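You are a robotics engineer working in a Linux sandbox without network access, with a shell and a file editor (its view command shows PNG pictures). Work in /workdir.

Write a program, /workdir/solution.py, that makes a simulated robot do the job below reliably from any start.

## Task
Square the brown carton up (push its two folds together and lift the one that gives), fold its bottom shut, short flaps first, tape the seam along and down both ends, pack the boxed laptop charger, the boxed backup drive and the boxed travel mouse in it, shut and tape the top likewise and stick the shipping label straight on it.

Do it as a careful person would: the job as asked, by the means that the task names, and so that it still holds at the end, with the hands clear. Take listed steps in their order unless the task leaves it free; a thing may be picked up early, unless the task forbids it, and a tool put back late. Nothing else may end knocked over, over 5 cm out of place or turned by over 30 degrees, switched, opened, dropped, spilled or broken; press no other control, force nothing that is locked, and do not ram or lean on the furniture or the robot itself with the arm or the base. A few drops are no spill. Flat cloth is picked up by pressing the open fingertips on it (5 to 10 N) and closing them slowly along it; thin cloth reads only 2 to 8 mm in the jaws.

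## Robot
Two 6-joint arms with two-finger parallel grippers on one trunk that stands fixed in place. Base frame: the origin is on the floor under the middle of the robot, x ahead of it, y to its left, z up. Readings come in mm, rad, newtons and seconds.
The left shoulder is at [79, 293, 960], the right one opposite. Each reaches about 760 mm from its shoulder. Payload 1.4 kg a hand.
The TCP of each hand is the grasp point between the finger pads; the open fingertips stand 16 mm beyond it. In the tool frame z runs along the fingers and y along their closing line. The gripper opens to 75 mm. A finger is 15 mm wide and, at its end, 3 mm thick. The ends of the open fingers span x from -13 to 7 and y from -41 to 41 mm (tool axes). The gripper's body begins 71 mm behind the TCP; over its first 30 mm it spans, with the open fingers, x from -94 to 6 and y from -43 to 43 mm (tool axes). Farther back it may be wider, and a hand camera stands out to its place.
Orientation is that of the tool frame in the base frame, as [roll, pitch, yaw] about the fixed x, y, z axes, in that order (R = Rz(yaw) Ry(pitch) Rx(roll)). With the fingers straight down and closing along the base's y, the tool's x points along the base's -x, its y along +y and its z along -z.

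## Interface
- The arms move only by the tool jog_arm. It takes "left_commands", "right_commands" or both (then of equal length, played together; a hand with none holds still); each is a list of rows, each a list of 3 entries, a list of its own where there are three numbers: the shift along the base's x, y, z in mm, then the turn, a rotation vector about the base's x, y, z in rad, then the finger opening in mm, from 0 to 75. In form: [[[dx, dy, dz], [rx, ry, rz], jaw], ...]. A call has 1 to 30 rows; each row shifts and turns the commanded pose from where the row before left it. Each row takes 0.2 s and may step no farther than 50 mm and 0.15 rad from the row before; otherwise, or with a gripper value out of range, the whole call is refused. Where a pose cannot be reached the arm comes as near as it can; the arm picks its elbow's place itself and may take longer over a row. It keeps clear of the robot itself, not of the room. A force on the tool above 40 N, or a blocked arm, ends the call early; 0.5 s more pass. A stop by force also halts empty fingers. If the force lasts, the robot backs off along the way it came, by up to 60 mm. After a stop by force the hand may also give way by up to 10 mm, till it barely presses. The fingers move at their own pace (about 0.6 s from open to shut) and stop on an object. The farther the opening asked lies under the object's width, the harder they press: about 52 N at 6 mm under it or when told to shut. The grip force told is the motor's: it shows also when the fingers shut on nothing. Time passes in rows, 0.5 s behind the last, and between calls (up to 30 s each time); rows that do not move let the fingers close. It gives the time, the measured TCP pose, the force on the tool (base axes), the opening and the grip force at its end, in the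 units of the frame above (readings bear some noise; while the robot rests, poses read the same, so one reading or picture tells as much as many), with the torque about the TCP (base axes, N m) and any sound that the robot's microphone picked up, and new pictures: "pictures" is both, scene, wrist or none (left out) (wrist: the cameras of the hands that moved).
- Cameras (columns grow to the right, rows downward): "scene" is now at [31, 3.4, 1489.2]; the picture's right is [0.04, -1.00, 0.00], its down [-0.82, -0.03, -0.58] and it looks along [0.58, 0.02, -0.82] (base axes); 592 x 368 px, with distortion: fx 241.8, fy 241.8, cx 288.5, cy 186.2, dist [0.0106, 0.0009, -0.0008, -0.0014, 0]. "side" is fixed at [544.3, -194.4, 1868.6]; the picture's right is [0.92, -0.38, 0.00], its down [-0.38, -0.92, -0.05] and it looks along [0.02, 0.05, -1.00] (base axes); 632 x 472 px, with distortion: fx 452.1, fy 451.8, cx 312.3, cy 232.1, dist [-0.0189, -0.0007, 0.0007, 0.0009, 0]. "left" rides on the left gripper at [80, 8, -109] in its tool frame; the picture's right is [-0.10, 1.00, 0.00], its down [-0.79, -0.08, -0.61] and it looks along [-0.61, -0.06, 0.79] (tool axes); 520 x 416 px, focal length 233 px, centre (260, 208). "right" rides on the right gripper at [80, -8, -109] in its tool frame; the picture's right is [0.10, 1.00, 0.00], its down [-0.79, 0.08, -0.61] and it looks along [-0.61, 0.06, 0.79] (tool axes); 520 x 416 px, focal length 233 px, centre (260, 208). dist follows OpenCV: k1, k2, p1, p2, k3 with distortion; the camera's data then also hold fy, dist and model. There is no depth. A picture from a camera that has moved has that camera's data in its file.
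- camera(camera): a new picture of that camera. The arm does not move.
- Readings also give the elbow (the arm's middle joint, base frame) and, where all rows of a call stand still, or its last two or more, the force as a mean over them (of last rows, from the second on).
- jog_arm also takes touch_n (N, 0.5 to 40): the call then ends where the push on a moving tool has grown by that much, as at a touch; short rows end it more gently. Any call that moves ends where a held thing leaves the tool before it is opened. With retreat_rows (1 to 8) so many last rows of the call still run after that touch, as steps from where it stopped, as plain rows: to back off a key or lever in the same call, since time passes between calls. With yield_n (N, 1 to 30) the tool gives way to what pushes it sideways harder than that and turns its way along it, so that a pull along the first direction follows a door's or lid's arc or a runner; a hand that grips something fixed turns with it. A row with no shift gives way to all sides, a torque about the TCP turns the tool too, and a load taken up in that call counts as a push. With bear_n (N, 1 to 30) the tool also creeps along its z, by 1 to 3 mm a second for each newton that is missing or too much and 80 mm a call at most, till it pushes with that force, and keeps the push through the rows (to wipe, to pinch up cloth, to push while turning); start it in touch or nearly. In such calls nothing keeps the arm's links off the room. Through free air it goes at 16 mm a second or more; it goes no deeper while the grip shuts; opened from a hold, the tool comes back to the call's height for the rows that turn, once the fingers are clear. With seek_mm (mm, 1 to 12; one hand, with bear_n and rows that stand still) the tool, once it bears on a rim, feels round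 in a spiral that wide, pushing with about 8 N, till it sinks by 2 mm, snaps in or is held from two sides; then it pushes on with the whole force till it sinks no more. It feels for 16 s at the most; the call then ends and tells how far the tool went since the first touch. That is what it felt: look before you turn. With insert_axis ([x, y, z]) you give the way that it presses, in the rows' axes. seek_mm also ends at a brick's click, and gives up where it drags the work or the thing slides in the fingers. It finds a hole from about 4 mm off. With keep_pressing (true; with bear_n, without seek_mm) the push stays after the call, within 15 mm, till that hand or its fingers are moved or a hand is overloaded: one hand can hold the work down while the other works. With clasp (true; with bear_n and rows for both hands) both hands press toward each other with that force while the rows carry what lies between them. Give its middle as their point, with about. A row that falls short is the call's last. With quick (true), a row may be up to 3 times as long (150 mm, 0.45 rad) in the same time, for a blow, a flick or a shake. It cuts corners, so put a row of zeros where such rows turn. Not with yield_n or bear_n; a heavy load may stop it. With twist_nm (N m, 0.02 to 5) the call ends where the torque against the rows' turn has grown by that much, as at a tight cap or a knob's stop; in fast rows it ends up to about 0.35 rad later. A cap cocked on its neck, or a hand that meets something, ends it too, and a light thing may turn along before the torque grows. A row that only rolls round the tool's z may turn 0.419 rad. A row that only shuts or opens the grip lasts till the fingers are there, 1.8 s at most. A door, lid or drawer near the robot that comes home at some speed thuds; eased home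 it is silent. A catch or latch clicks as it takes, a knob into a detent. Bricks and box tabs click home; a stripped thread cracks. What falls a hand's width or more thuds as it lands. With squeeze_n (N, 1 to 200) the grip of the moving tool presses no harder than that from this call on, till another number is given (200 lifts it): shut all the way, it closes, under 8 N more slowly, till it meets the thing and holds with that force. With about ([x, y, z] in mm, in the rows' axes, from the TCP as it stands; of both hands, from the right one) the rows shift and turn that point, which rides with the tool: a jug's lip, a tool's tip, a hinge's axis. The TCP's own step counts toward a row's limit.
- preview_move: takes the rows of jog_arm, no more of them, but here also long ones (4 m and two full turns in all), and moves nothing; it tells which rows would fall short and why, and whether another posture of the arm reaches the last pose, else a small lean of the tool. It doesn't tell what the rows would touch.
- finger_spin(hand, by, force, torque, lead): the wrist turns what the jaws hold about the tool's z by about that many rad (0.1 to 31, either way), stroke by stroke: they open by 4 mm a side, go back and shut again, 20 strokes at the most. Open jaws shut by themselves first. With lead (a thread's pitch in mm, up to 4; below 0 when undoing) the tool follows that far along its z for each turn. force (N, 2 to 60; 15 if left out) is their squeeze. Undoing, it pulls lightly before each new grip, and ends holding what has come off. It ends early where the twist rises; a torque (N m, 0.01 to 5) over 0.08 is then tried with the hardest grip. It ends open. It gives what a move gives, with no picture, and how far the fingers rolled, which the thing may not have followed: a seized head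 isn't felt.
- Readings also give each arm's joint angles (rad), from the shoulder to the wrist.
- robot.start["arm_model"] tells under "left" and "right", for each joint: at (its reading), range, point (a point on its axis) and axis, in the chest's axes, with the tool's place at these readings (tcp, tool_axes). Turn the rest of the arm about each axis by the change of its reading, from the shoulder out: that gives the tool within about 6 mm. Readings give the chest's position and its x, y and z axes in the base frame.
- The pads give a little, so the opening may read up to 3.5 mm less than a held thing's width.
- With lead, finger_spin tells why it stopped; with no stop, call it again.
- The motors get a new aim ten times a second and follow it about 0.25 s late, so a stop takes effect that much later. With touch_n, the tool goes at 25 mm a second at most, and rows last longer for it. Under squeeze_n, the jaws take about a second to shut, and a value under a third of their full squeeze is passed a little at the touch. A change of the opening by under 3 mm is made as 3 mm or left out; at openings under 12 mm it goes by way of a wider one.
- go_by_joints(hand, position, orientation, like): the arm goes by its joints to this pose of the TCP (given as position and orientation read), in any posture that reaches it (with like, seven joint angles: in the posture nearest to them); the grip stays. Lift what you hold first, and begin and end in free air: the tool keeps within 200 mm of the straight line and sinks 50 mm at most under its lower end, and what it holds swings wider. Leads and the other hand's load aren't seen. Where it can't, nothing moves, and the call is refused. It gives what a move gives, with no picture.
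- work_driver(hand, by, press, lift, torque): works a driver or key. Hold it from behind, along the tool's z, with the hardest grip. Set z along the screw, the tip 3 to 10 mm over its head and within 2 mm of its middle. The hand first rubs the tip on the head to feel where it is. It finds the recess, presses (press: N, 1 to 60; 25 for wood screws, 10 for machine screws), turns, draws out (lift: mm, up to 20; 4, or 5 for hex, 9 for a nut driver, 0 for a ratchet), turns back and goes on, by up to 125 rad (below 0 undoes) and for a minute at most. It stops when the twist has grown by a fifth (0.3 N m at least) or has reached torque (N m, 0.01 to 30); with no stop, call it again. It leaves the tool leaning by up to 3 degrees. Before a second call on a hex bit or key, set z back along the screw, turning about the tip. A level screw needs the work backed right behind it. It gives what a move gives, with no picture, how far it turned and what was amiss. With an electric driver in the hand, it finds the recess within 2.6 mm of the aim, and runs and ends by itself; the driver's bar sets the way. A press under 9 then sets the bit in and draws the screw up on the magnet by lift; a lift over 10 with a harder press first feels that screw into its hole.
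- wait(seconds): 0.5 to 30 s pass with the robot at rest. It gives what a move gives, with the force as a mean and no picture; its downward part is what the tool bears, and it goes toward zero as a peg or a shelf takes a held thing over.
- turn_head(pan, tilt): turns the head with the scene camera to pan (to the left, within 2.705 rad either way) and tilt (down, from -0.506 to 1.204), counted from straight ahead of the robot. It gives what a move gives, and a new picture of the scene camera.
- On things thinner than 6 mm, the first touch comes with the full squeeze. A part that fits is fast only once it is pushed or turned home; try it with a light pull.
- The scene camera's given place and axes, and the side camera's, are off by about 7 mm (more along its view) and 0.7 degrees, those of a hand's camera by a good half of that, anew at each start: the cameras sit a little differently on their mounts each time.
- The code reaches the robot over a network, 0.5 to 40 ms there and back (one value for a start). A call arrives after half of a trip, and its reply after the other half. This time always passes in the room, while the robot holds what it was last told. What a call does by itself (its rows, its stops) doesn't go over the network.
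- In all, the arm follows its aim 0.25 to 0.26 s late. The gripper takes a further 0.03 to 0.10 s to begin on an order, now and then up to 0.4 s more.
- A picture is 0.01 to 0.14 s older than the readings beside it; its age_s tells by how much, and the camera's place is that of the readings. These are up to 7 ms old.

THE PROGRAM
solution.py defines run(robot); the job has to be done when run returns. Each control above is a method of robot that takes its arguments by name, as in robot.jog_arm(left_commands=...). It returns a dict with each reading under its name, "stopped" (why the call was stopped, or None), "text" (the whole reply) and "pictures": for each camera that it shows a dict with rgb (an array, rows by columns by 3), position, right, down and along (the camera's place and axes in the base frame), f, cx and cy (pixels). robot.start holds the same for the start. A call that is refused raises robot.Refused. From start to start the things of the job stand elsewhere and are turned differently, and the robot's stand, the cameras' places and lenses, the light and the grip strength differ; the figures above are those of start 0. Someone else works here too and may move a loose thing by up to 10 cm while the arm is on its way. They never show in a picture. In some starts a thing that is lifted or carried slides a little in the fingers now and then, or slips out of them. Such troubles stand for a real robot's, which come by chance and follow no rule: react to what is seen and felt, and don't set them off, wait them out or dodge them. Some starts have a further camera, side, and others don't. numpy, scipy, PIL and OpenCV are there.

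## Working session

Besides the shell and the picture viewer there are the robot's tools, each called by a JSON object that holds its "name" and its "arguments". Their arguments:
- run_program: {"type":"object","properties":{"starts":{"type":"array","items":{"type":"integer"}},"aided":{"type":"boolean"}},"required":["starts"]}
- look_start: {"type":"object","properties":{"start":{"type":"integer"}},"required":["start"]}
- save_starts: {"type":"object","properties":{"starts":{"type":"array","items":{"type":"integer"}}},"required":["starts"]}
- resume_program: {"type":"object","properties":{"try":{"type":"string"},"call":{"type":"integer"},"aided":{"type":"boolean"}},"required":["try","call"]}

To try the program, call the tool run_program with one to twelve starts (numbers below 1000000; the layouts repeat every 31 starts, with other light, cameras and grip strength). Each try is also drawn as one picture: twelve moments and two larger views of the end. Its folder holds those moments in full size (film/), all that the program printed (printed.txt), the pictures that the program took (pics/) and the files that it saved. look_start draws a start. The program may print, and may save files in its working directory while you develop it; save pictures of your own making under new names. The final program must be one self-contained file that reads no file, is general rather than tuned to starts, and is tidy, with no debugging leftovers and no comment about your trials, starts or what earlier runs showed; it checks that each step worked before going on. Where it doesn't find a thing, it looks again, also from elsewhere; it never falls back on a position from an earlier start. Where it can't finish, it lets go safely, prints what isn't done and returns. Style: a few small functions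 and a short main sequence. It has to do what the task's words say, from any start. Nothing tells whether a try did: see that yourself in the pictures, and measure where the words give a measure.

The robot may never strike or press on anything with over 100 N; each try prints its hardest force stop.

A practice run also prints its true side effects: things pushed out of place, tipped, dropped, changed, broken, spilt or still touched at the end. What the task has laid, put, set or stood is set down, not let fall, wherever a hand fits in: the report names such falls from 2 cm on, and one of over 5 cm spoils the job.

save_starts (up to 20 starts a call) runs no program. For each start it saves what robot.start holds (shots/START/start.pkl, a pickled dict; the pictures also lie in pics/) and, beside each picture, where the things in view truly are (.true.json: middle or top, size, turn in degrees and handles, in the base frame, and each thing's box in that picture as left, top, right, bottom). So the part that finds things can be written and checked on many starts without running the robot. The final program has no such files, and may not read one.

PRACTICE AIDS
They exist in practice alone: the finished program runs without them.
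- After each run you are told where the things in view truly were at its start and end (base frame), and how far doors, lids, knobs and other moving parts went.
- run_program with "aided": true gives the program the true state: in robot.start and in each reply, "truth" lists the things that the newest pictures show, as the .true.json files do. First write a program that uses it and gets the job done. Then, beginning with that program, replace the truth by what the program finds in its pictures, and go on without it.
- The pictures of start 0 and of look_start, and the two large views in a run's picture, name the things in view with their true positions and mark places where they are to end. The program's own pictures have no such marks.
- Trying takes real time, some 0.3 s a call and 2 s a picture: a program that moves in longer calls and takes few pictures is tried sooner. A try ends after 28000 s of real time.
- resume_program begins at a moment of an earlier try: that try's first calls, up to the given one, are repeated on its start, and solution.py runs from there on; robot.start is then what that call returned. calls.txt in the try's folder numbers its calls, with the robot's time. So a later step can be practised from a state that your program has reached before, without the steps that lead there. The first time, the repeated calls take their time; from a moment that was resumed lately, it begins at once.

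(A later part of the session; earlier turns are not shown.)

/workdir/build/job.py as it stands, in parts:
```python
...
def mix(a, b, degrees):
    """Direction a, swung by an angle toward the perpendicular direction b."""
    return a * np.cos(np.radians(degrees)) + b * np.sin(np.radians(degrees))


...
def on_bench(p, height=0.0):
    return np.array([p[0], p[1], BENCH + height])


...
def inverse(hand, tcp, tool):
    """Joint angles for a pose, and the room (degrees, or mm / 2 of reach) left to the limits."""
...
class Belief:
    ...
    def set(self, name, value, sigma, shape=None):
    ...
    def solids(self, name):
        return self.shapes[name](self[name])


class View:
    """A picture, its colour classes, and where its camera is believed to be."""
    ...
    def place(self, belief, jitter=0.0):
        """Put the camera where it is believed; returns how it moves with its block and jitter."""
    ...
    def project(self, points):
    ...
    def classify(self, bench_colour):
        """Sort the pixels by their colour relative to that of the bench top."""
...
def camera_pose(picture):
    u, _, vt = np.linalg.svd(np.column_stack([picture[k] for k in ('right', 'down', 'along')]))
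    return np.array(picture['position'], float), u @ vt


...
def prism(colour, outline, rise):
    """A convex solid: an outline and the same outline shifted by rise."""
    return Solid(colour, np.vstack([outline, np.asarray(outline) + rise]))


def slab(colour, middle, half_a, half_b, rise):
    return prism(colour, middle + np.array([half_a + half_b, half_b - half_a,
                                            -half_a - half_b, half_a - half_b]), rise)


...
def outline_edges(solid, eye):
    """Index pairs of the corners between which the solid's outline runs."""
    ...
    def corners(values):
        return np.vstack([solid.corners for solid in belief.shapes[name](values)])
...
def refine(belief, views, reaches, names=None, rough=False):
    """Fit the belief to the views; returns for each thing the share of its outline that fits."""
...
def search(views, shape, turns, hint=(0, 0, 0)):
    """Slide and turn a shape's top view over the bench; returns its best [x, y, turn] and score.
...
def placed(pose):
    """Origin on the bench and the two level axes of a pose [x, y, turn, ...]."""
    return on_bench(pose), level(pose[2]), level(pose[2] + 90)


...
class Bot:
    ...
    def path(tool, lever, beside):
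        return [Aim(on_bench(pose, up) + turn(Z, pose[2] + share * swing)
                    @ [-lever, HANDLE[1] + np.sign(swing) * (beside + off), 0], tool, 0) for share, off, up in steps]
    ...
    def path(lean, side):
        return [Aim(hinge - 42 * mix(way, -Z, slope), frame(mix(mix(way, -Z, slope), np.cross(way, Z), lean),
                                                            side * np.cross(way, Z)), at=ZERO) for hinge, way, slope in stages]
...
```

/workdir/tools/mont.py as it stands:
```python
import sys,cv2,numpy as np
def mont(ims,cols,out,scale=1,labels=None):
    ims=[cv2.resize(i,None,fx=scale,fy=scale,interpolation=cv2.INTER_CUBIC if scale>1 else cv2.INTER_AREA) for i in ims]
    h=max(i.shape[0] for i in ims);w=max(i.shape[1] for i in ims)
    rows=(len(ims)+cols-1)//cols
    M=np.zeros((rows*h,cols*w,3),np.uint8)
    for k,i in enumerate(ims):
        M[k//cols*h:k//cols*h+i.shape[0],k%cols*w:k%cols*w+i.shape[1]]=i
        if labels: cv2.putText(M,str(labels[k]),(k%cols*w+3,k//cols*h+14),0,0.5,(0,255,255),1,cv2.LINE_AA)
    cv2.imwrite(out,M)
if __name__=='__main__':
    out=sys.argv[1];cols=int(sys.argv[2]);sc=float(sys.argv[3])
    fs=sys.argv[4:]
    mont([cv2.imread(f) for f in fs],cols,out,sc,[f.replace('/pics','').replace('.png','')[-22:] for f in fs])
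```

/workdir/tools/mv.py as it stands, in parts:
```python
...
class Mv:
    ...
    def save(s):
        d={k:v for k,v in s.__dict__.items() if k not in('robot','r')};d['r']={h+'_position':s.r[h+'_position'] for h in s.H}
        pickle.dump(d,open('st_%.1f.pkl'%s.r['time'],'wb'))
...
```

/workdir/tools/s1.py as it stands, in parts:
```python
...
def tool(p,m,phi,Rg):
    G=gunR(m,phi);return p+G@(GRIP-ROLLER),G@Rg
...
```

```bash
cd /workdir; cat src/20_sight.py; ls runs/137_start52/pics | tail -20
```

```text
# ---------------------------------------------------------------- estimating from pictures

Solid = namedtuple('Solid', 'colour corners')
ARM_SIGMA = np.r_[[0.009] * 3, [0.035] * 3, 8, 4, 3, [4] * 3, [0.006] * 3]
HEAD_SIGMA = np.r_[[7] * 3, [0.012] * 3]
JITTER = np.r_[[0.0022] * 3, [0.0042] * 3]


class Belief:
    """All that is estimated (arm errors, camera mounts, things), as one Gaussian in named blocks."""

    def __init__(self):
        self.mean, self.cov, self.slots, self.shapes = np.zeros(0), np.zeros((0, 0)), {}, {}

    def __getitem__(self, name):
        return self.mean[self.slots[name]]

    def set(self, name, value, sigma, shape=None):
        self.drop(name)
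        self.slots[name] = len(self.mean) + np.arange(len(sigma))
        self.mean = np.r_[self.mean, np.broadcast_to(value, len(sigma))]
        self.cov = np.pad(self.cov, (0, len(sigma)))
        self.loosen(name, sigma)
        if shape:
            self.shapes[name] = shape

    def loosen(self, name, sigma):
        self.cov[self.slots[name], self.slots[name]] += np.square(sigma)

    def drop(self, name):
        self.shapes.pop(name, None)
        gone = self.slots.pop(name, None)
        if gone is not None:
            self.mean = np.delete(self.mean, gone)
            self.cov = np.delete(np.delete(self.cov, gone, 0), gone, 1)
            self.slots = {k: v - len(gone) * (v[0] > gone[0]) for k, v in self.slots.items()}

    def solids(self, name):
        return self.shapes[name](self[name])


class View:
    """A picture, its colour classes, and where its camera is believed to be."""

    def __init__(self, camera, picture, joints=None, mount=None):
        self.camera, self.joints, self.mount = camera, joints, mount
        self.rgb = cv2.GaussianBlur(np.asarray(picture['rgb'], np.float32), (0, 0), 0.8)
        self.focal = np.array([picture['f'], picture.get('fy', picture['f'])])
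        self.centre = np.array([picture['cx'], picture['cy']])
        self.dist = picture.get('dist', np.zeros(5))
        self.told = camera_pose(picture)
        self.eye, self.axes = self.told
        self.masks, self.unhidden = {}, np.ones(self.rgb.shape[:2], bool)

    def place(self, belief, jitter=0.0):
        """Put the camera where it is believed; returns how it moves with its block and jitter."""
        block = belief[self.camera]
        if self.joints is None:
            self.eye, self.axes = self.told[0] + block[:3], rot(block[3:]) @ self.told[1]
            return np.eye(6), np.zeros((6, 6))
        points, tool, axes = true_arm(self.camera, self.joints + jitter, block)
        self.eye = points[-1] + tool @ (self.mount[0] + block[9:12])
        self.axes = tool @ rot(block[12:]) @ self.mount[1]
        by_joint = np.vstack([np.cross(axes, self.eye - points[:6]).T, axes.T])
        return np.hstack([by_joint, np.eye(6, 3), np.kron(np.eye(2), tool)]), by_joint

    def project(self, points):
        local = (points - self.eye) @ self.axes
        xy = local[..., :2] / np.maximum(local[..., 2:], 1.0)
        k1, k2, p1, p2, k3 = self.dist
        r2 = np.minimum(np.square(xy).sum(-1, keepdims=True), 4)
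        skew = np.array([p2, p1])
        xy = xy * (1 + r2 * (k1 + r2 * (k2 + r2 * k3)) + 2 * (xy @ skew)[..., None]) + r2 * skew
        return self.centre + self.focal * xy

    def sample(self, image, points):
        return read_at(image, self.project(points))

    def hide(self, centres, radii):
        """Leave out what some balls cover."""
        covered, depths = np.zeros(self.unhidden.shape, np.uint8), (centres - self.eye) @ self.axes[:, 2]
        for pixel, radius, depth in zip(self.project(centres), radii, depths):
            if depth > radius + 20:
                cv2.circle(covered, tuple(pixel.round().astype(int).tolist()), int(self.focal[0] * radius / depth + 2), 1, -1)
        self.unhidden &= covered == 0

    def bench_colour(self):
        ground = self.sample(self.rgb, bench_grid(0, 10)[25:60, 25:125]).reshape(-1, 3)
        ground = ground[ground.min(1) > 40]
        low, high = np.percentile(ground.min(1), [75, 92])
        return np.median(ground[(ground.min(1) >= low) & (ground.min(1) <= high)], 0)

    def classify(self, bench_colour):
        """Sort the pixels by their colour relative to that of the bench top."""
        logs = np.log((self.rgb + 4) / (bench_colour + 4))
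        red, blue, light = logs[..., 0] - logs[..., 1], logs[..., 2] - logs[..., 1], logs.mean(2)
        off_mat, off_roll = np.hypot(red + 0.385, blue + 0.07), red - 0.13 + 0.53 * blue
        masks = dict(
            mat=(off_mat < 0.08) & (light > -1.4),
            bench=(abs(red) < 0.09) & (abs(blue) < 0.12) & (light > -0.6),
            card=(np.hypot(red - 0.17, blue + 0.21) < 0.08) & (light > -1.8),
            blue=(blue > 0.2) & (red < -0.09),
            green=(red < -0.14) & (abs(blue - 0.39 * red - 0.07) < 0.09) & (off_mat > 0.06),
            orange=(red > 0.15) & (blue < -0.6 * red) & (off_roll > np.interp(blue, [-0.34, -0.3, 0], [-0.15, 0.02, -0.13]))
            & ((red > 0.25) | (blue > -0.33)),
            red=(red > 0.55) & (blue > -0.25),
            dark=(light < -0.8) & (abs(red + 0.03) < 0.15) & (blue > -0.11) & (blue < 0.21),
            white=(light > -0.3) & (abs(red + 0.04) < 0.06) & (blue > 0.045))
        for colour in ('blue', 'green', 'orange'):
            masks[colour] = binary_fill_holes(masks[colour])
        masks['open'] = self.unhidden
        if self.joints is not None:
            blobs = cv2.connectedComponents(masks['dark'].astype(np.uint8))[1]
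            hand = (blobs == np.bincount(blobs[-60:].ravel(), masks['dark'][-60:].ravel()).argmax())
            masks['open'] = self.unhidden & (cv2.dilate(hand.astype(np.uint8), np.ones((5, 5))) == 0)
        self.masks = {name: (mask & masks['open']).astype(np.float32) for name, mask in masks.items()}

    def beside(self, colour):
        """What may lie next to the outline of a solid of this colour."""
        if colour in ('mat', 'white'):
            return self.masks['bench' if colour == 'mat' else 'dark']
        return self.masks['open'] * (1 - self.masks[colour]) * (1 - self.masks['dark'])


def camera_pose(picture):
    u, _, vt = np.linalg.svd(np.column_stack([picture[k] for k in ('right', 'down', 'along')]))
    return np.array(picture['position'], float), u @ vt


def read_at(image, pixels):
    return cv2.remap(image, pixels.astype(np.float32), None, cv2.INTER_LINEAR)


def bench_grid(height, step):
    x, y = np.meshgrid(np.arange(100, 850, step), np.arange(-850, 550, step), indexing='ij')
    return np.dstack([x, y, np.full(x.shape, BENCH + height)])


def prism(colour, outline, rise):
    """A convex solid: an outline and the same outline shifted by rise."""
    return Solid(colour, np.vstack([outline, np.asarray(outline) + rise]))


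def slab(colour, middle, half_a, half_b, rise):
    return prism(colour, middle + np.array([half_a + half_b, half_b - half_a,
                                            -half_a - half_b, half_a - half_b]), rise)


def faces(solid):
    """Outward normals and offsets of a solid's sides, then of its two ends."""
    first, second = np.split(solid.corners, 2)
    along = np.roll(first, -1, 0) - first
    normals = np.vstack([np.cross(along, second - first), [np.cross(along[0], along[1])] * 2])
    on_face = np.vstack([first, first[:1], second[:1]])
    normals *= (np.sign((normals * (on_face - solid.corners.mean(0))).sum(1))
                / np.linalg.norm(normals, axis=1))[:, None]
    return normals, (normals * on_face).sum(1)


def ray_depth(solid, eye, rays):
    """How far rays from the eye go before they meet the solid (inf where they miss it)."""
    normals, offsets = faces(solid)
    rate = rays @ normals.T + 1e-12
    depth = (offsets - normals @ eye) / rate
    enter, leave = np.where(rate < 0, depth, 0).max(1), np.where(rate > 0, depth, np.inf).min(1)
    return np.where(enter < leave, enter, np.inf)


def outline_edges(solid, eye):
    """Index pairs of the corners between which the solid's outline runs."""
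    normals, offsets = faces(solid)
    seen = normals @ eye > offsets
    n = len(seen) - 2
    return [pair for k in range(n) for pair, other in (
        ((k, (k + 1) % n), n), ((n + k, n + (k + 1) % n), n + 1), ((k, n + k), (k - 1) % n))
        if seen[k] != seen[other]]


def outline_points(view, solids, others):
    """Points on the visible outline: solid index, corner weights, outward direction, edge number."""
    corners = np.vstack([solid.corners for solid in solids])
    rows, first = [], 0
    for index, solid in enumerate(solids):
        for i, j in outline_edges(solid, view.eye):
            a, b = solid.corners[i], solid.corners[j]
            count = int(np.linalg.norm(b - a) / 7 + 0.5)
            if count:
                out = unit(np.cross(a - view.eye, b - view.eye))
                out *= np.sign(out @ (a - solid.corners.mean(0)))
                rows += [(index, first + i, first + j, (k + 0.5) / count, *out) for k in range(count)]
        first += len(solid.corners)
    rows = np.array(rows)
    index, i, j = rows[:, :3].astype(int).T
    weights = np.eye(first)[i] * (1 - rows[:, 3:4]) + np.eye(first)[j] * rows[:, 3:4]
    rays = weights @ corners - view.eye
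    pixels = view.project(weights @ corners)
    keep = (rays @ view.axes[:, 2] > 40) & (pixels > 4).all(1)
    keep &= (pixels < np.array(view.rgb.shape[1::-1]) - 5).all(1)
    rays += rows[:, 4:] * (rays @ view.axes[:, 2:]) * 3 / view.focal[0]
    colours = np.array([solid.colour for solid in solids])[index]
    for solid in solids + others:
        depth = ray_depth(solid, view.eye, rays)
        keep &= (depth > 0.995) & (np.isinf(depth) | (colours != solid.colour))
    return colours[keep], weights[keep], rows[keep, 4:], (i * first + j)[keep]


Match = namedtuple('Match', 'name weights pixels normals trust expected')


def match_outline(view, belief, name, reach):
    """Search across the thing's expected outline, up to reach pixels, for its colour's border."""
    solids = belief.solids(name)
    others = [solid for other in belief.shapes if other != name for solid in belief.solids(other)]
    colours, weights, outward, edge = outline_points(view, solids, others)
    if not len(edge):
        return Match(name, weights, np.zeros((0, 2)), np.zeros((0, 2)), np.zeros(0), 0)
    pixels = view.project(weights @ np.vstack([solid.corners for solid in solids]))
    normals = outward @ view.axes[:, :2]
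    normals /= np.linalg.norm(normals, axis=1)[:, None]
    steps = np.arange(-reach - 3, reach + 3.1, 0.5)
    lines = pixels[:, None] + steps[:, None] * normals[:, None]
    rgb = read_at(view.rgb, lines)
    slope = np.linalg.norm(rgb[:, 7:-5] - rgb[:, 5:-7], axis=2)
    score = np.zeros_like(slope)
    for colour in set(colours):
        border = read_at(view.masks[colour], lines)[:, :-12] * read_at(view.beside(colour), lines)[:, 12:]
        score[colours == colour] = (border * slope)[colours == colour]
    row, peak = np.arange(len(edge)), score.argmax(1).clip(1, score.shape[1] - 2)
    before, top, after = (slope[row, peak + k] for k in (-1, 0, 1))
    found = (score[row, peak] > 5) & (top >= before) & (top >= after)
    shift = steps[peak + 6] + 0.25 * (before - after) / np.minimum(before - 2 * top + after, -1e-3)
    crowd = np.bincount(edge, found)[edge]
    return Match(name, weights[found], (pixels + shift[:, None] * normals)[found], normals[found],
                 1 / (0.3 + 0.12 * crowd[found]), len(edge))


def corner_slopes(belief, name):
    """A thing's corners and their derivatives by its parameters."""
    def corners(values):
        return np.vstack([solid.corners for solid in belief.shapes[name](values)])
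    here = corners(belief[name])
    return here, np.dstack([(corners(belief[name] + step) - here) / 1e-3
                            for step in 1e-3 * np.eye(len(belief[name]))])


def misfit(view, belief, key, matches, shapes):
    """The matched points' distances from the outlines (pixels), and their Jacobian."""
    by_block, by_jitter = view.place(belief, belief[key])
    errors, jacobians = [], []
    for match in matches:
        corners, slopes = shapes[match.name]
        points = match.weights @ corners
        local = (points - view.eye) @ view.axes
        across = match.normals * view.focal / local[:, 2:]
        by_point = np.c_[across, -(across * local[:, :2]).sum(1) / local[:, 2]] @ view.axes.T
        by_camera = np.c_[-by_point, np.cross(by_point, points - view.eye)]
        jacobian = np.zeros((len(points), len(belief.mean)))
        jacobian[:, belief.slots[view.camera]] = by_camera @ by_block
        jacobian[:, belief.slots[key]] = by_camera @ by_jitter
        jacobian[:, belief.slots[match.name]] = np.einsum(
            'nk,nkp->np', by_point, np.tensordot(match.weights, slopes, 1))
        errors.append(((view.project(points) - match.pixels) * match.normals).sum(1))
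        jacobians.append(jacobian)
    return np.hstack(errors), np.vstack(jacobians)


def refine(belief, views, reaches, names=None, rough=False):
    """Fit the belief to the views; returns for each thing the share of its outline that fits."""
    names = names or list(belief.shapes)
    for key in range(len(views)):
        belief.set(key, 0, JITTER)
    prior, prior_info = belief.mean.copy(), np.linalg.inv(belief.cov)
    for reach in reaches:
        matches = []
        for key, view in enumerate(views):
            view.place(belief, belief[key])
            matches.append([match_outline(view, belief, name, reach) for name in names])
        for _ in range(3):
            shapes = {name: corner_slopes(belief, name) for name in names}
            info, pull, fits = prior_info.copy(), prior_info @ (belief.mean - prior), []
            for key, view in enumerate(views):
                errors, jacobian = misfit(view, belief, key, matches[key], shapes)
                weight = np.hstack([m.trust for m in matches[key]]) / (1 + (errors / (reach / 4)) ** 2)
                weight /= max(1, reach / 4) ** 2
                info += jacobian.T @ (jacobian * weight[:, None])
                pull += jacobian.T @ (errors * weight)
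                fits += np.split(abs(errors) < 1.5, np.cumsum([len(m.trust) for m in matches[key]])[:-1])
            belief.mean -= np.linalg.solve(info, pull)
    if not rough:
        belief.cov = np.linalg.inv(info)
    for key in range(len(views)):
        belief.drop(key)
    good = np.reshape([fit.sum() for fit in fits], (len(views), -1)).sum(0)
    expected = np.array([[m.expected for m in row] for row in matches]).sum(0)
    return dict(zip(names, good / (expected + 3)))


def top_view(views, colours, heights):
    """For each place on the bench, the share of the pictures that show these colours over it at both heights."""
    grids = [bench_grid(height - BENCH, 5) for height in heights]
    votes, voters = 0, 0.3
    for view in views:
        rays, mask = grids[1] - view.eye, np.max([view.masks[colour] for colour in colours], 0)
        good = (rays @ view.axes[:, 2] > 50) & (-rays[..., 2] > 0.35 * np.linalg.norm(rays, axis=2))
        good = good * np.min([view.sample(view.masks['open'], grid) for grid in grids], 0)
        votes = votes + good * np.min([view.sample(mask, grid) for grid in grids], 0)
        voters = voters + good
    return (votes / voters).astype(np.float32)


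def parts_of(solids):
    """The corners of a thing's parts: of its solids that share a colour and a level."""
    return [(colour, np.vstack([solid.corners for solid in group])) for (colour, _), group in
            groupby(solids, lambda solid: (solid.colour, solid.corners[:, 2].mean() // 20))]


def search(views, shape, turns, hint=(0, 0, 0)):
    """Slide and turn a shape's top view over the bench; returns its best [x, y, turn] and score.

    Poses near the hint are favoured.
    """
    parts, best, places = parts_of(shape(ZERO)), (None, -np.inf), bench_grid(0, 5)[..., :2]
    maps = [top_view(views, [colour for colour, _ in parts[k:]], np.percentile(corners[:, 2], [25, 75]))
            for k, (_, corners) in enumerate(parts)]
    half = int(max(np.hypot(*corners[:, :2].T).max() for _, corners in parts) / 5) + 6
    for angle in turns:
        score = 0.12 * (np.linalg.norm(places - hint[:2], axis=2) < 12) * (abs(wrap(angle - hint[2], 180)) < 9)
        for seen, (_, corners) in zip(maps, parts_of(shape([0, 0, angle]))):
            hull = cv2.convexHull(np.round((corners[:, 1::-1] / 5 + half) * 8).astype(np.int32))
            stamp = cv2.fillConvexPoly(np.zeros((2 * half + 1,) * 2, np.float32), hull, 1.0, shift=3)
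            rim = cv2.dilate(stamp, np.ones((7, 7))) - stamp
            score = score + cv2.filter2D(seen, -1, (stamp - rim) / stamp.sum() / len(parts), borderType=cv2.BORDER_CONSTANT)
        if score.max() > best[1]:
            best = np.r_[places.reshape(-1, 2)[score.argmax()], angle], score.max()
    return best
846_right.json
846_right.png
850_scene.json
850_scene.png
851_right.json
851_right.png
864_scene.json
864_scene.png
865_right.json
865_right.png
877_scene.json
877_scene.png
880_right.json
880_right.png
884_right.json
884_right.png
888_right.json
888_right.png
893_side.json
893_side.png
```

```bash
cd /workdir; cat tools/kit.py; cat /tmp/t.py; cat /tmp/t2.py; tail -30 runs/137_start52/log.txt | cut -c1-220
```

```text
"dev harness: logging, truth, checkpoints"
import sys,os,glob,pickle,time,traceback
sys.path[:0]=['/workdir/build']
import job
from job import *
np.set_printoptions(precision=1,suppress=True,linewidth=200)
def log(*a):
    with open('log.txt','a') as f: print(*a,file=f)
I=lambda v:np.round(v).astype(int)
class Proxy:
    def __init__(s,robot): s.r=robot;s.start=robot.start;s.Refused=robot.Refused;s.said=set();s.calls=0;s.truth={};s.seen=set();s.note(robot.start)
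    def note(s,r):
        if r.get('truth'): s.seen={t['name'] for t in r['truth']}
        for t in r.get('truth') or []: s.truth[t['name']]=t
    def __getattr__(s,n):
        def f(**k):
            r=getattr(s.r,n)(**k);s.calls+=1;s.note(r)
            for l in r.get('text','').split('\n'):
                if any(w in l.lower() for w in('sound','heard','microphone')) and l.strip()!='heard: rip': log('   ~',l[:150])
                elif n=='jog_arm' and not re.match(r'(time|left_|right_|chest|head pan|heard|$)',l) and l[:40] not in s.said: s.said.add(l[:40]);log('   ?',l[:500])
            return r
        return f
class Dev(Bot):
    heard=[];rested=None;gauge=0
    def play(s,stages,hold,**k):
        steps=stages[0]
        try: Bot.play(s,stages,hold,**k)
        except Trouble as e: log('  TROUBLE',str(e)[:100],[l[:400] for l in s.reply['text'].split('\n') if 'reach' in l],[I(s.where(h).point) for h in steps]);raise
        fr=[f for f in traceback.extract_stack() if f.name not in('play','move','travel','grip')][-1]
        for h in steps if fr.name not in('to','roll_over') else ():
            a=s.aims[h];w=s.where(h,a.at);q,m=inverse(h,tcp_of(a),a.tool)
            log('%s:%d'%(fr.name[:9],fr.lineno),'%.0f'%s.reply['time'],h[0],I(w.point),'e',I(w.point-a.point),I(np.degrees(rotvec(w.tool@a.tool.T))),'F',I(s.force(h)),'g%.0f'%s.gap(h),'!!%d'%m if m<3 else '')
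    def miss(s):
        T=s.robot.truth;w=[T.get('brown carton '+n) for n in('left wall','right wall')]
        if None in w or not w[0]['name'] in s.robot.seen or not w[1]['name'] in s.robot.seen: return ''
        a,c=[np.array(x['centre']) for x in w];p=s.belief['carton'];e=p[:2]+s.gauge-(a+c)[:2]/2
        return 'ERR along %.1f across %.1f yaw %.1f'%(e@level(p[2])[:2],e@level(p[2]-90)[:2],wrap(p[2]-heading_of(a-c),180))
    def errs(s): return errs(s.belief,{k:v for k,v in s.robot.truth.items()})
    def snap(s,c):
        v=Bot.snap(s,c);return v
    def mark(s,name):
        s.reply=s.robot.wait(seconds=0.5);d={k:v for k,v in s.__dict__.items() if k not in('robot','reply','rested')}
        pickle.dump((d,s.robot.calls,s.robot.truth,[s.reply[h+'_position'] for h in HANDS]),open('mark_%.1f.pkl'%s.reply['time'],'wb'));log('MARK',name,'call',s.robot.calls,'t',s.reply['time'])
    def show(s,tag='',cam='side'):
        r=s.robot.camera(camera=cam if cam in s.robot.start['pictures'] or s.has_side else 'scene');T=s.robot.truth;t=T.get('brown carton')
        if t: log('   >',tag,I(t['centre']),'yaw',t['yaw'],'tilt',t.get('tilt'),'old'*('brown carton' not in s.robot.seen),' '.join('%s=%s'%(''.join(w[0] for w in n.split()[2:]),t['now']) for n,t in sorted(T.items()) if 'now' in t and n in s.robot.seen and 'back wall' not in n and 'right wall' not in n and abs(t['now'])>1.5),[n for n in s.robot.seen if 'tape' in n and n!='red tape gun'] or '')
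def fix(b): b.__dict__.setdefault('fixtures',[(*faces(leaflet_space(b.belief,b.edge[0])),False)])
def begin(robot):
    p=Proxy(robot);st=robot.start
    if st['time']>0:
        found=[]
        for f in sorted(glob.glob('/workdir/runs/*/mark_*.pkl'))[::-1]:
            dt=abs(float(f.split('mark_')[1][:-4])-st['time'])
            if dt<.35:
                d,n,T,pos=pickle.load(open(f,'rb'));found.append((dt+max(np.abs(np.array(x)-st[h+'_position']).max() for h,x in zip(HANDS,pos)),len(found),f,d,n,T))
        if found and min(found)[0]<3:
            e,_,f,d,n,T=min(found)
            if e>.4:log('state mismatch',e,f)
            b=Dev.__new__(Dev);b.__dict__.update(d);b.loads={h:Load(*l) for h,l in b.loads.items()};b.__dict__.setdefault('homes',{});b.__dict__.setdefault('adrift',set());b.robot=p;b.reply=st;fix(b);p.calls=n;p.truth={**T,**p.truth};return b
        raise SystemExit('NO STATE %s %s %s'%(st['time'],st['left_position'],st['right_position']))
    b=Dev(p);b.has_side='side' in st['pictures'];return b
def describe(tool):
    heading, slope = heading_of(tool[:, 2]), np.degrees(np.arcsin(-tool[2, 2]))
    return round(heading), round(slope), round(heading_of((reaching(heading, slope).T @ tool)[:, 0]))
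job.describe=describe;BOT=[];_refine=job.refine
def logged_refine(belief,views,reaches,names=None,rough=False):
    r=_refine(belief,views,reaches,names,rough)
    if BOT and not rough:
        f=sys._getframe(1);n=f.f_locals.get('name','carton');who=f.f_code.co_name;who=f.f_back.f_code.co_name if who=='refit' else who
        if who=='survey': log('   # fits',{k:round(float(v),2) for k,v in r.items()})
        else: log('   # fit',who,n,'%.2f'%r[n],belief[n],BOT[0].miss() if n=='carton' and len(belief[n])==8 else '')
    return r
job.refine=logged_refine
def note(s,*a): log('   #',*a)
Dev.note=note
def truths(T):
    o={}
    for n,k in(('charger','boxed laptop charger'),('drive','boxed backup drive'),('mouse','boxed travel mouse'),('feeder','shipping label'),('carton','brown carton')):
        if k in T:o[n]=np.r_[T[k]['centre'][:2],T[k]['yaw']]
    if 'red tape gun' in T:t=T['red tape gun'];o['gun']=np.r_[(t['centre']+38.5*level(t['yaw'])+9.5*level(t['yaw']+90))[:2],t['yaw']]
    return o
def errs(belief,T):
    s=''
    for n,t in truths(T).items():
        if n in belief.slots:
            e=belief[n][:3]-t;e[2]=wrap(e[2],360 if n in('gun','feeder') else 180);s+=' %s %s'%(n[:2],e)
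    return s
def pin(b):
    "shift the belief's gauge onto the truth (dev only)"
    T=truths(b.robot.truth);d=np.mean([T[n][:2]-b.belief[n][:2] for n in ITEMS],0);B=b.belief
    b.gauge=d;log('pinned',d)

def guard(f):
    def run(robot):
        b=begin(robot);BOT[:]=[b]
        try: f(b)
        except Exception as e:
            fr=traceback.extract_tb(e.__traceback__);log('FAILED',repr(e)[:150],[(x.name,x.lineno) for x in fr[2:8]]);b.show()
    return run
class DryRobot:
    "kinematic stand-in: goes exactly where it is told"
    Refused=RuntimeError
    def __init__(s,b): s.b=b;s.truth={};s.seen=set();s.calls=0;s.t=0;s.start=dict(pictures={})
    def reply(s,**k):
        r=dict(time=s.t,stopped=None,text='')
        for h in HANDS:
            p,R=s.b.sent[h];r.update({h+'_position':p,h+'_orientation':Rotation.from_matrix(R).as_euler('xyz'),h+'_joint angles':np.insert(inverse(h,p,R)[0],2,0),h+'_finger_gap':max(s.b.jaws[h],s.gap),h+'_contact_force':ZERO})
        return r
    gap=2.5
    def jog_arm(s,**k): s.t+=.5+.2*len(k.get('left_commands',k.get('right_commands')));return s.reply()
    wait=reply
def dry(run,name=-1):
    "state of a checkpoint with a kinematic robot; pictures are skipped"
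    f=sorted(glob.glob('/workdir/runs/%s*/mark_*.pkl'%run),key=lambda f:float(f.split('mark_')[1][:-4]))[name];d,n,T,pos=pickle.load(open(f,'rb'))
    b=Dev.__new__(Dev);b.__dict__.update(d);b.loads={h:Load(*l) for h,l in b.loads.items()};b.adrift=set();fix(b);b.robot=DryRobot(b);b.robot.truth=T;b.reply=b.robot.reply();b.show=b.mark=lambda *a:None;b.snap=lambda c:None;b.miss=lambda:''
    BOT[:]=[];job.refine=lambda bel,v,r,names=None,rough=False:dict.fromkeys(bel.shapes,.6);job.stands=lambda *a:False;b.follow=lambda h,aims:(b.move(10,**{h:aims}),ZERO)[1]
    os.chdir('/tmp');open('log.txt','w');return b
def why(hand,aim,jaw,walls,other=None):
    c,room=job.balls(hand,aim,jaw);R=job.RADII;o=[(2*room,'room%s'%I(np.degrees(inverse(hand,tcp_of(aim),aim.tool)[0])))]
    nm=lambda i:str(I(job.HAND_BALLS[i,:3])) if i<len(job.HAND_BALLS) else 'arm%d'%(i-len(job.HAND_BALLS))
    for k,(n,off,t) in enumerate(walls+job.FURNITURE):
        g=(c@n.T-off).max(1)-R;g=(g+2)/job.FROM_TIP if t else g;o.append((g.min(),'%s~w%d%s'%(nm(g.argmin()),k-len(walls),'t'*int(t))))
    if other is not None:
        G=cdist(c,other[0])-job.BERTHS-job.BERTHS[:,None];i,j=np.unravel_index(G.argmin(),G.shape);o.append((G.min(),nm(i)+'~other'+nm(j)))
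    return min(o)
def explain(limit=8):
    "make choose print what binds"
    old=job.choose
    def choose(bot,hand,plans,scenes,beside=(None,),enough=25,needed=0):
        p=old(bot,hand,plans,scenes,beside,enough,-99);mate=other_hand(hand);jaw=bot.jaws[hand];r=[]
        for k,(a,w,o) in enumerate(zip(p,cycle(scenes),cycle(beside))):
            jaw=jaw if a.jaw is None else a.jaw;e=why(hand,a,jaw,w,o and job.balls(mate,o,bot.jaws[mate] if o.jaw is None else o.jaw))
            if e[0]<limit:r.append('%d:%.0f %s'%(k,*e))
        print('  ',traceback.extract_stack()[-2].name,hand,describe(p[-1].tool),r);return p
    job.choose=choose

def steps(b,first=0,last=99):
    for k,(w,f) in list(enumerate(STEPS))[first:last+1]:
        f(b)
        if k==0 and b.robot.truth: pin(b)
        b.show('done %d'%k);b.mark('%d %s'%(k,w))
import sys; sys.path.insert(0,'/workdir/tools')
from kit import *
import json
from PIL import Image
f=sorted(glob.glob('/workdir/runs/121_start100/mark_*.pkl'),key=lambda f:float(f.split('mark_')[1][:-4]))[-1];d,n,T,pos=pickle.load(open(f,'rb'))
B=d['belief'];print(np.degrees(B['right'][:6]),B['right'][6:12],np.degrees(B['right'][12:]))
print(np.degrees(np.sqrt(np.diag(B.cov))[B.slots['right'][:6]]))
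out=[];views=[]
for p,c in (('544_scene','scene'),('545_right','right')):
    j=json.load(open('/workdir/runs/121_start100/pics/%s.json'%p));j['rgb']=np.array(Image.open('/workdir/runs/121_start100/pics/%s.png'%p).convert('RGB'))
    if c=='scene': v=View(c,j)
    else:
        eye,axes=camera_pose(j);m=d['mounts'][c];tool=axes@m[1].T;q=inverse(c,eye-tool@m[0],tool)[0];print(np.degrees(q),eye-tool@m[0]);v=View(c,j,q,m)
    v.place(B);v.classify(d['bench_colours'][c]);views.append(v)
    print(v.eye,v.project(item_shape('drive',[363,41,60.6])[0].corners[4:]).round().tolist())
    out.append(top_view([v],['green'],[740,763.5])[30:80,155:205])
print(search(views,*SOUGHT['drive'],np.array([363,41,60.6])),search(views[1:],*SOUGHT['drive']))
Image.fromarray((cv2.resize(np.hstack(out),None,fx=6,fy=6,interpolation=0)*255).astype(np.uint8)).save('/tmp/o.png')
v=views[1];im=j['rgb'].copy();B.set('drive',[363,41,60.6],[1,1,1],SOUGHT['drive'][0]);B.drop('charger')
for name in B.shapes:
    for s in B.solids(name):
        for i,k in outline_edges(s,v.eye):
            P=np.linspace(s.corners[i],s.corners[k],20);P=P[(P-v.eye)@v.axes[:,2]>30]
            if len(P)>1: cv2.polylines(im,[v.project(P).round().astype(np.int32)],False,(255,255,0))
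Image.fromarray(cv2.resize(im,None,fx=1.6,fy=1.6)).save('/tmp/o.png')
import sys; sys.path.insert(0,'/workdir/tools')
from kit import *
import json
from PIL import Image
b=dry('136_start53',0);out=[]
for p in ('000_side','004_scene'):
    j=json.load(open('/workdir/runs/136_start53/pics/%s.json'%p));j['rgb']=np.array(Image.open('/workdir/runs/136_start53/pics/%s.png'%p).convert('RGB'))
    v=View('scene',j)
    if 'scene' in p: v.place(b.belief)
    im=cv2.resize(j['rgb'],None,fx=3,fy=3,interpolation=cv2.INTER_CUBIC)
    C=leaflet_space(b.belief,b.edge[0]).corners
    for i in range(8):
        for k in range(i):
            if np.linalg.norm(np.cross(C[i]-C[k],Z))>=0 and (abs(i-k)==4 or (i//4==k//4 and abs(i-k) in(1,3))):
                cv2.polylines(im,[(3*v.project(np.linspace(C[i],C[k],20))+1).round().astype(np.int32)],False,(255,0,0))
    c=(3*v.project(C.mean(0))).astype(int);x0,y0=max(c[0]-400,0),max(c[1]-330,0);out.append(im[y0:y0+660,x0:x0+700]);print(out[-1].shape)
Image.fromarray(np.hstack([np.pad(o,((0,660-o.shape[0]),(0,0),(0,0))) for o in out])).save('/tmp/o.png')
take_gun:1145 1385 r [ 347 -688  770] e [-1 -1  1] [0 0 0] F [0 1 2] g22 
take_gun:1150 1386 r [ 347 -687  808] e [-1  0 -6] [0 0 0] F [ 0  0 -6] g22 
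bring_gun:1858 1388 r [ 347 -687  882] e [-1  0 -7] [0 0 0] F [ 0  0 -5] g22 
   ? stopped in row 23 (right hand): the held thing left the tool; the commanded pose is now the measured one
  TROUBLE stopped in row 23 (right hand): the held thing left the tool; the commanded pose is now the measured [] [array([ 530, -571, 1006])]
   # RETRY gun stopped in row 23 (right hand): the held thing left the tool; the commanded pose is now the measured one
succeeds:31 1394 r [ 531 -572 1007] e [0 0 1] [0 0 0] F [-1  1 -1] g15 
succeeds:31 1396 r [ 487 -584 1047] e [ 1 -3 -5] [ 0  1 -1] F [-1  0 -1] g15 
go:922 1401 r [ 439 -298 1336] e [ 0  2 -2] [1 1 0] F [-1 -1 -2] g15 
   # ease right 25 (-9, 55, 0)
go:922 1407 r [ 348 -566  960] e [ 1 -4  2] [-1  0 -1] F [ 0 -1  1] g75 
go:922 1412 r [ 441 -299 1332] e [ 1  1 -6] [0 1 0] F [ 0 -1 -1] g75 
   # find gun [ 435. -685. -162.] 0.1
   # ease right 25 (0, 55, 0)
go:922 1416 r [ 340 -502  961] e [ 1 -3  3] [-1  0 -1] F [0 0 0] g75 
go:922 1422 r [ 439 -300 1332] e [ 0  0 -6] [0 1 1] F [ 1 -1  0] g75 
   # find gun [ 430. -690. -126.] 0.11
   # ease right 25 (42, 55, 0)
go:922 1425 r [ 378 -265  959] e [ 2 -1  1] [ 0 -1 -1] F [0 0 1] g75 
go:922 1430 r [ 440 -298 1333] e [ 0  2 -4] [0 1 0] F [-1  0 -2] g75 
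   # find gun [ 430. -690. -126.] 0.11
   # ease right -6 (88, 55, 0)
go:921 1436 r [ 490  -10 1058] e [ 2 -3  2] [ 0  0 -1] F [-2  0 -1] g75 !!0
   ? right hand out of reach, approached as far as the arm can: row 4 (row 4: the arm would meet the other arm; short by 22.0 mm and 0.035 rad)
   # SHORT row 4: the arm would meet the other arm; short by 22.0 mm
  TROUBLE a pose is out of reach ['right hand out of reach, approached as far as the arm can: row 1 (row 1: the arm would meet the other arm; short by 35.0 mm and 0.035 rad)'] [array([481,  10, 992])]
  TROUBLE a pose is out of reach ['right hand out of reach, approached as far as the arm can: row 1 (row 1: the arm would meet the other arm; short by 35.0 mm and 0.035 rad)'] [array([481,  10, 992])]
   # find gun [ 430. -690. -126.] 0.11
FAILED Trouble('the gun is not to be found') [('steps', 139), ('tape_seam', 1900), ('persist', 1121), ('recover', 1111), ('seek', 1036)]
   >  [ 533 -109  787] yaw -47.0 tilt 90  bbf=90.0 btf=84.0 fbf=90.0 ftf=83.9 lbf=89.7 ltf=89.3 lw=89.9 rtf=89.3 
```

```bash
cd /workdir; python3 tools/mont.py /tmp/o.png 3 1.2 runs/137_start52/pics/877_scene.png runs/137_start52/pics/880_right.png runs/137_start52/pics/865_right.png; ls runs/137_start52 runs/137_start52/film | head -40; cat runs/137_start52/pics/880_right.json | head -c 600
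```

```text
runs/137_start52:
calls.txt
film
film.png
log.txt
pics
printed.txt
solution.py

runs/137_start52/film:
00_0s.png
01_49s.png
02_99s.png
03_165s.png
04_268s.png
05_412s.png
06_664s.png
07_818s.png
08_1007s.png
09_1240s.png
10_1340s.png
11_1438s.png
{"position": [211.9, -545.4, 1020.2], "right": [0.1471, 0.9852, -0.0881], "down": [0.2788, 0.0442, 0.9593], "along": [0.949, -0.1657, -0.2681], "f": 233.3, "cx": 260.0, "cy": 208.0, "age_s": 0.11}
```

View /tmp/o.png

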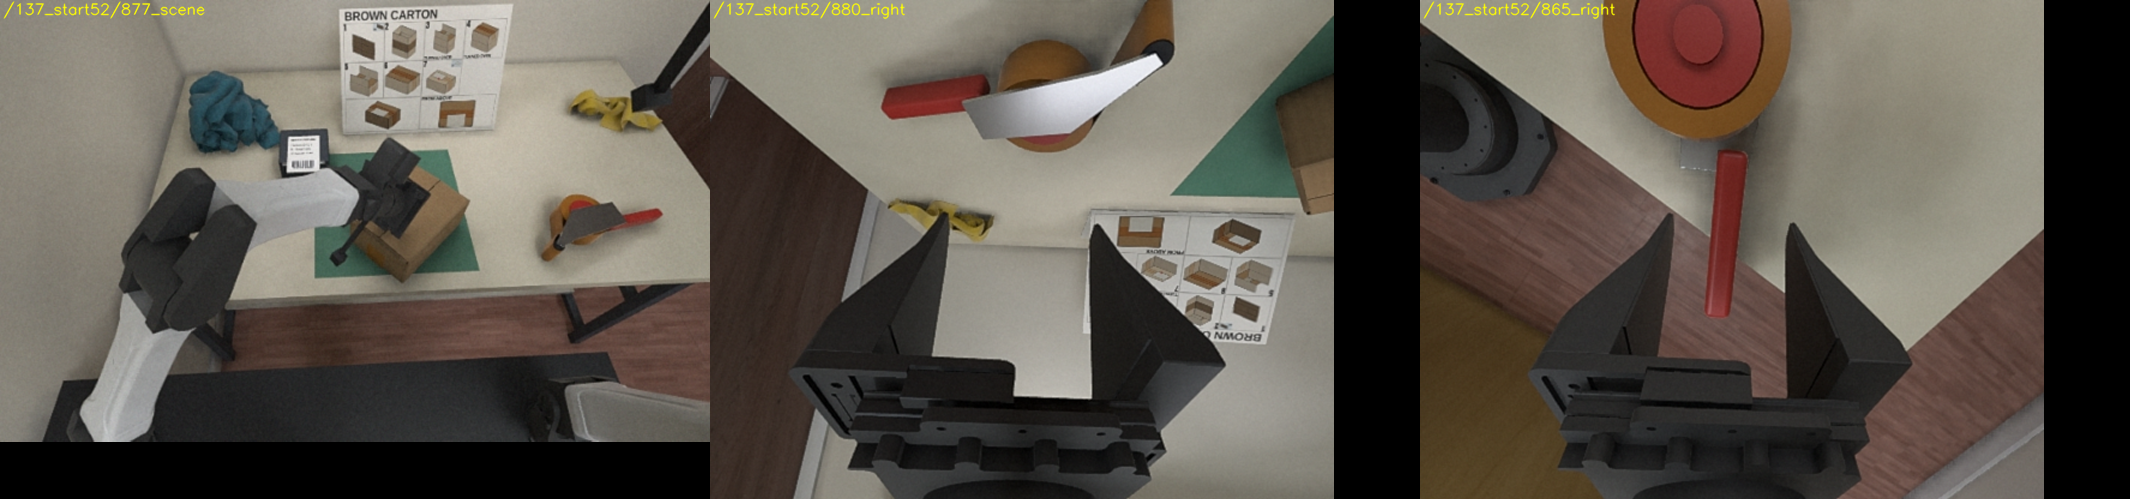

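```bash
cd /workdir; grep -h "held thing left" runs/13[0-9]_*/log.txt runs/12[0-9]_*/log.txt -l; for f in runs/1[0-3][0-9]_*/log.txt; do grep -B2 -H "TROUBLE stopped in row.*held thing" $f | cut -c1-60,100-200 | tail -n 9; done 2>/dev/null | head -70
```

```text
runs/131_start0/log.txt
runs/136_start35/log.txt
runs/136_start51/log.txt
runs/136_start52/log.txt
runs/137_start52/log.txt
runs/121_start14/log.txt
runs/121_start5/log.txt
runs/108_start13/log.txt-take_gun:1087 1298 r [ 343 -678  802 
runs/108_start13/log.txt-   ? stopped in row 6 (right hand):anded pose is now the measured one
runs/108_start13/log.txt:  TROUBLE stopped in row 6 (right h commanded pose is now the measured  [] [array([ 409, -617,  810])]
runs/108_start17/log.txt-fold_over:1289 220 r [ 465 -267  862   7] g53 
runs/108_start17/log.txt-   ? stopped in row 2 (right hand):anded pose is now the measured one
runs/108_start17/log.txt:  TROUBLE stopped in row 2 (right h commanded pose is now the measured  [] [array([454, -38, 737])]
runs/108_start9/log.txt-fold_over:1291 250 l [458 -49 736] e
runs/108_start9/log.txt-   ? stopped in row 4 (right hand): nded pose is now the measured one
runs/108_start9/log.txt:  TROUBLE stopped in row 4 (right hacommanded pose is now the measured  [] [array([467, -16, 800])]
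runs/110_start30/log.txt-pick_item:1840 764 l [469 130 764] 
runs/110_start30/log.txt-   ? stopped in row 7 (left hand): nded pose is now the measured one
runs/110_start30/log.txt:  TROUBLE stopped in row 7 (left hacommanded pose is now the measured o [] [array([481, 166, 822])]
--
runs/110_start30/log.txt-pick_item:1840 844 r [361  63 765] 
runs/110_start30/log.txt-   ? stopped in row 7 (right hand):anded pose is now the measured one
runs/110_start30/log.txt:  TROUBLE stopped in row 7 (right h commanded pose is now the measured  [] [array([361,  61, 825])]
runs/110_start6/log.txt-pick_item:1840 878 r [399  80 778] e
runs/110_start6/log.txt-   ? stopped in row 7 (right hand): nded pose is now the measured one
runs/110_start6/log.txt:  TROUBLE stopped in row 7 (right hacommanded pose is now the measured  [] [array([401,  77, 840])]
runs/121_start14/log.txt-pick_item:1905 841 l [410  57 776] 
runs/121_start14/log.txt-   ? stopped in row 4 (left hand): nded pose is now the measured one
runs/121_start14/log.txt:  TROUBLE stopped in row 4 (left hacommanded pose is now the measured o [] [array([414,  58, 801])]
runs/121_start5/log.txt-pick_item:1905 720 r [348  79 775] e
runs/121_start5/log.txt-   ? stopped in row 6 (right hand): nded pose is now the measured one
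runs/121_start5/log.txt:  TROUBLE stopped in row 6 (right hacommanded pose is now the measured  [] [array([348,  81, 819])]
--
runs/121_start5/log.txt-take_gun:1121 1376 r [ 347 -684  811 
runs/121_start5/log.txt-   ? stopped in row 11 (right hand):anded pose is now the measured one
runs/121_start5/log.txt:  TROUBLE stopped in row 11 (right h commanded pose is now the measured [] [array([ 464, -525,  815])]
runs/131_start0/log.txt-   # spot (400, 80, 120) 18
runs/131_start0/log.txt-   ? stopped in row 8 (left hand): tded pose is now the measured one
runs/131_start0/log.txt:  TROUBLE stopped in row 8 (left hanommanded pose is now the measured o [] [array([418, 102, 838])]
--
runs/131_start0/log.txt-take_gun:1134 1285 r [ 349 -687  808 
runs/131_start0/log.txt-   ? stopped in row 4 (right hand): nded pose is now the measured one
runs/131_start0/log.txt:  TROUBLE stopped in row 4 (right hacommanded pose is now the measured  [] [array([ 361, -682,  879])]
runs/136_start35/log.txt-take_gun:1145 545 r [ 350 -683  767 
runs/136_start35/log.txt-   ? stopped in row 4 (right hand):anded pose is now the measured one
runs/136_start35/log.txt:  TROUBLE stopped in row 4 (right h commanded pose is now the measured  [] [array([ 361, -678,  803])]
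--
runs/136_start35/log.txt-bring_gun:1820 1227 r [ 358 -682  822 
runs/136_start35/log.txt-   ? stopped in row 27 (right hand)manded pose is now the measured one
runs/136_start35/log.txt:  TROUBLE stopped in row 27 (right e commanded pose is now the measured [] [array([ 554, -547, 1033])]
runs/136_start52/log.txt-   ~ heard: thud
runs/136_start52/log.txt-   ? stopped in row 3 (right hand):anded pose is now the measured one
runs/136_start52/log.txt:  TROUBLE stopped in row 3 (right h commanded pose is now the measured  [] [array([ 588, -501, 1083])]
runs/137_start52/log.txt-   ~ heard: thud
runs/137_start52/log.txt-   ? stopped in row 3 (right hand):anded pose is now the measured one
runs/137_start52/log.txt:  TROUBLE stopped in row 3 (right h commanded pose is now the measured  [] [array([ 588, -501, 1083])]
--
runs/137_start52/log.txt-bring_gun:1858 1388 r [ 347 -687  822 
runs/137_start52/log.txt-   ? stopped in row 23 (right hand)manded pose is now the measured one
runs/137_start52/log.txt:  TROUBLE stopped in row 23 (right e commanded pose is now the measured [] [array([ 530, -571, 1006])]
```

```bash
cd /workdir; cat runs/138_*/solution.py | head -40; cat runs/139_*/solution.py | head -40;  ls -d runs/13[6-9]*
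```

```text
import sys; sys.path.insert(0,'/workdir/tools')
from kit import *
@guard
def run(b):
    fetch_gun(b)
    b.move(right=b.shifted('right', 75 * Z))
    q0=inverse('right',tcp_of(b.aims['right']),b.aims['right'].tool)[0];q1=gun_gate(b)[1]
    for s in np.linspace(0,1,11):
        b.travel(hold=1,right=q0+s*(q1-q0));b.snap('right');t=b.robot.truth['red tape gun'];w=b.where('right',ZERO)
        log('%.1f'%s,'gun in hand',(np.array(t['centre'])-w.point)@w.tool@WORK_GRASP.T,t['centre'],'seen' if 'red tape gun' in b.robot.seen else '',b.reply['right_gripper_force'],b.gap('right'))
import sys; sys.path.insert(0,'/workdir/tools')
from kit import *
@guard
def run(b):
    fetch_gun(b)
    b.move(right=b.shifted('right', 75 * Z))
    R=b.robot.r;n=[0]
    def jog(**k):
        k['pictures']='wrist';r=R.jog_arm(**k);log(len(k['right_commands']),r['text'][:900].replace('\n',' | '),[ (t['centre'],t['yaw'],t.get('tilt')) for t in r.get('truth') or [] if t['name']=='red tape gun'])
        log('rows',[np.round(np.r_[c[0],np.degrees(c[1])],1).tolist() for c in k['right_commands'][::4]])
        for i in range(3):
            p=R.camera(camera='right');log([ (t['centre'],t['yaw'],t.get('tilt')) for t in p.get('truth') or [] if t['name']=='red tape gun']);w=R.wait(seconds=0.5);log(w['right_finger_gap'],w['right_gripper_force'],w['text'][-80:])
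        raise Trouble('end')
    b.robot.jog_arm=jog
    b.travel(hold=0,right=gun_gate(b)[1])
runs/136_start35
runs/136_start46
runs/136_start47
runs/136_start49
runs/136_start51
runs/136_start52
runs/136_start53
runs/136_start54
runs/137_start52
runs/138_start52
runs/139_start52
```

```bash
cd /workdir; cat > /tmp/t3.py <<'EOF'
import sys; sys.path.insert(0,'/workdir/tools')
from kit import *
import json
from PIL import Image
def load(run,mark,pics):
    f=sorted(glob.glob('/workdir/runs/%s/mark_*.pkl'%mark),key=lambda f:float(f.split('mark_')[1][:-4]))[-1];d,n,T,pos=pickle.load(open(f,'rb'))
    B=d['belief'];views=[]
    for p in pics:
        c=p.split('_')[1]
        j=json.load(open('/workdir/runs/%s/pics/%s.json'%(run,p)));j['rgb']=np.array(Image.open('/workdir/runs/%s/pics/%s.png'%(run,p)).convert('RGB'))
        if c=='scene': v=View(c,j)
        else:
            eye,axes=camera_pose(j);m=d['mounts'][c];tool=axes@m[1].T;q=inverse(c,eye-tool@m[0],tool)[0];v=View(c,j,q,m)
        v.place(B);v.classify(d['bench_colours'][c]);v.raw=j['rgb'];views.append(v)
    return B,views
def draw(B,views,names,scale=2,box=None):
    out=[]
    for v in views:
        v.place(B);im=cv2.resize(v.raw,None,fx=scale,fy=scale,interpolation=cv2.INTER_CUBIC)
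        for name in names:
            for s in B.solids(name):
                for i,k in outline_edges(s,v.eye):
                    P=np.linspace(s.corners[i],s.corners[k],20);P=P[(P-v.eye)@v.axes[:,2]>30]
                    if len(P)>1: cv2.polylines(im,[(scale*(v.project(P)+.5)-.5).round().astype(np.int32)],False,(0,255,255))
        c=(scale*v.project(on_bench(B[names[0]],20))).astype(int);x0=int(np.clip(c[0]-330,0,im.shape[1]-660));y0=int(np.clip(c[1]-200,0,im.shape[0]-400));out.append(im[y0:y0+400,x0:x0+660])
    Image.fromarray(np.hstack(out)).save('/tmp/o.png')
if __name__=='__main__':
    B,views=load('137_start52','136_start52',['877_scene','880_right','884_right'])
    def flipped(pose):
        origin,u,v=placed(pose);ring=np.array([mix(u,v,a) for a in range(0,360,20)])
        return [prism('orange',origin+4*Z+54*ring,50*Z),slab('red',origin-127*u+26.5*v+14*Z,64*u,10.5*v,30*Z)]
    for vs in (views[:1],views[:2],views):
        print(search(vs,gun_shape,range(-180,180,6)),search(vs,flipped,range(-180,180,6)))
    p,s=search(views[:2],flipped,range(-180,180,6));B.set('gun',p,[10,10,6],flipped)
    print(refine(B,views,(14,9,6,4),['mat','gun']),B['gun'])
    draw(B,views,['gun'])
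EOF
python3 /tmp/t3.py; grep -n "red tape gun" runs/137_start52/printed.txt | head -3
```

```text
(array([ 465., -550.,   78.]), np.float64(0.11904523149132729)) (array([ 480., -550.,   90.]), np.float64(0.1466786488890648))
(array([ 435., -685., -162.]), np.float64(0.10406648484058678)) (array([ 465., -565.,   96.]), np.float64(0.15457724034786224))
(array([ 430., -685., -138.]), np.float64(0.1117337997420691)) (array([ 465., -570.,   96.]), np.float64(0.1543110404163599))
{'mat': np.float64(0.7953890489913544), 'gun': np.float64(0.4757834757834758)} [ 462.1 -561.4   98.7]
```

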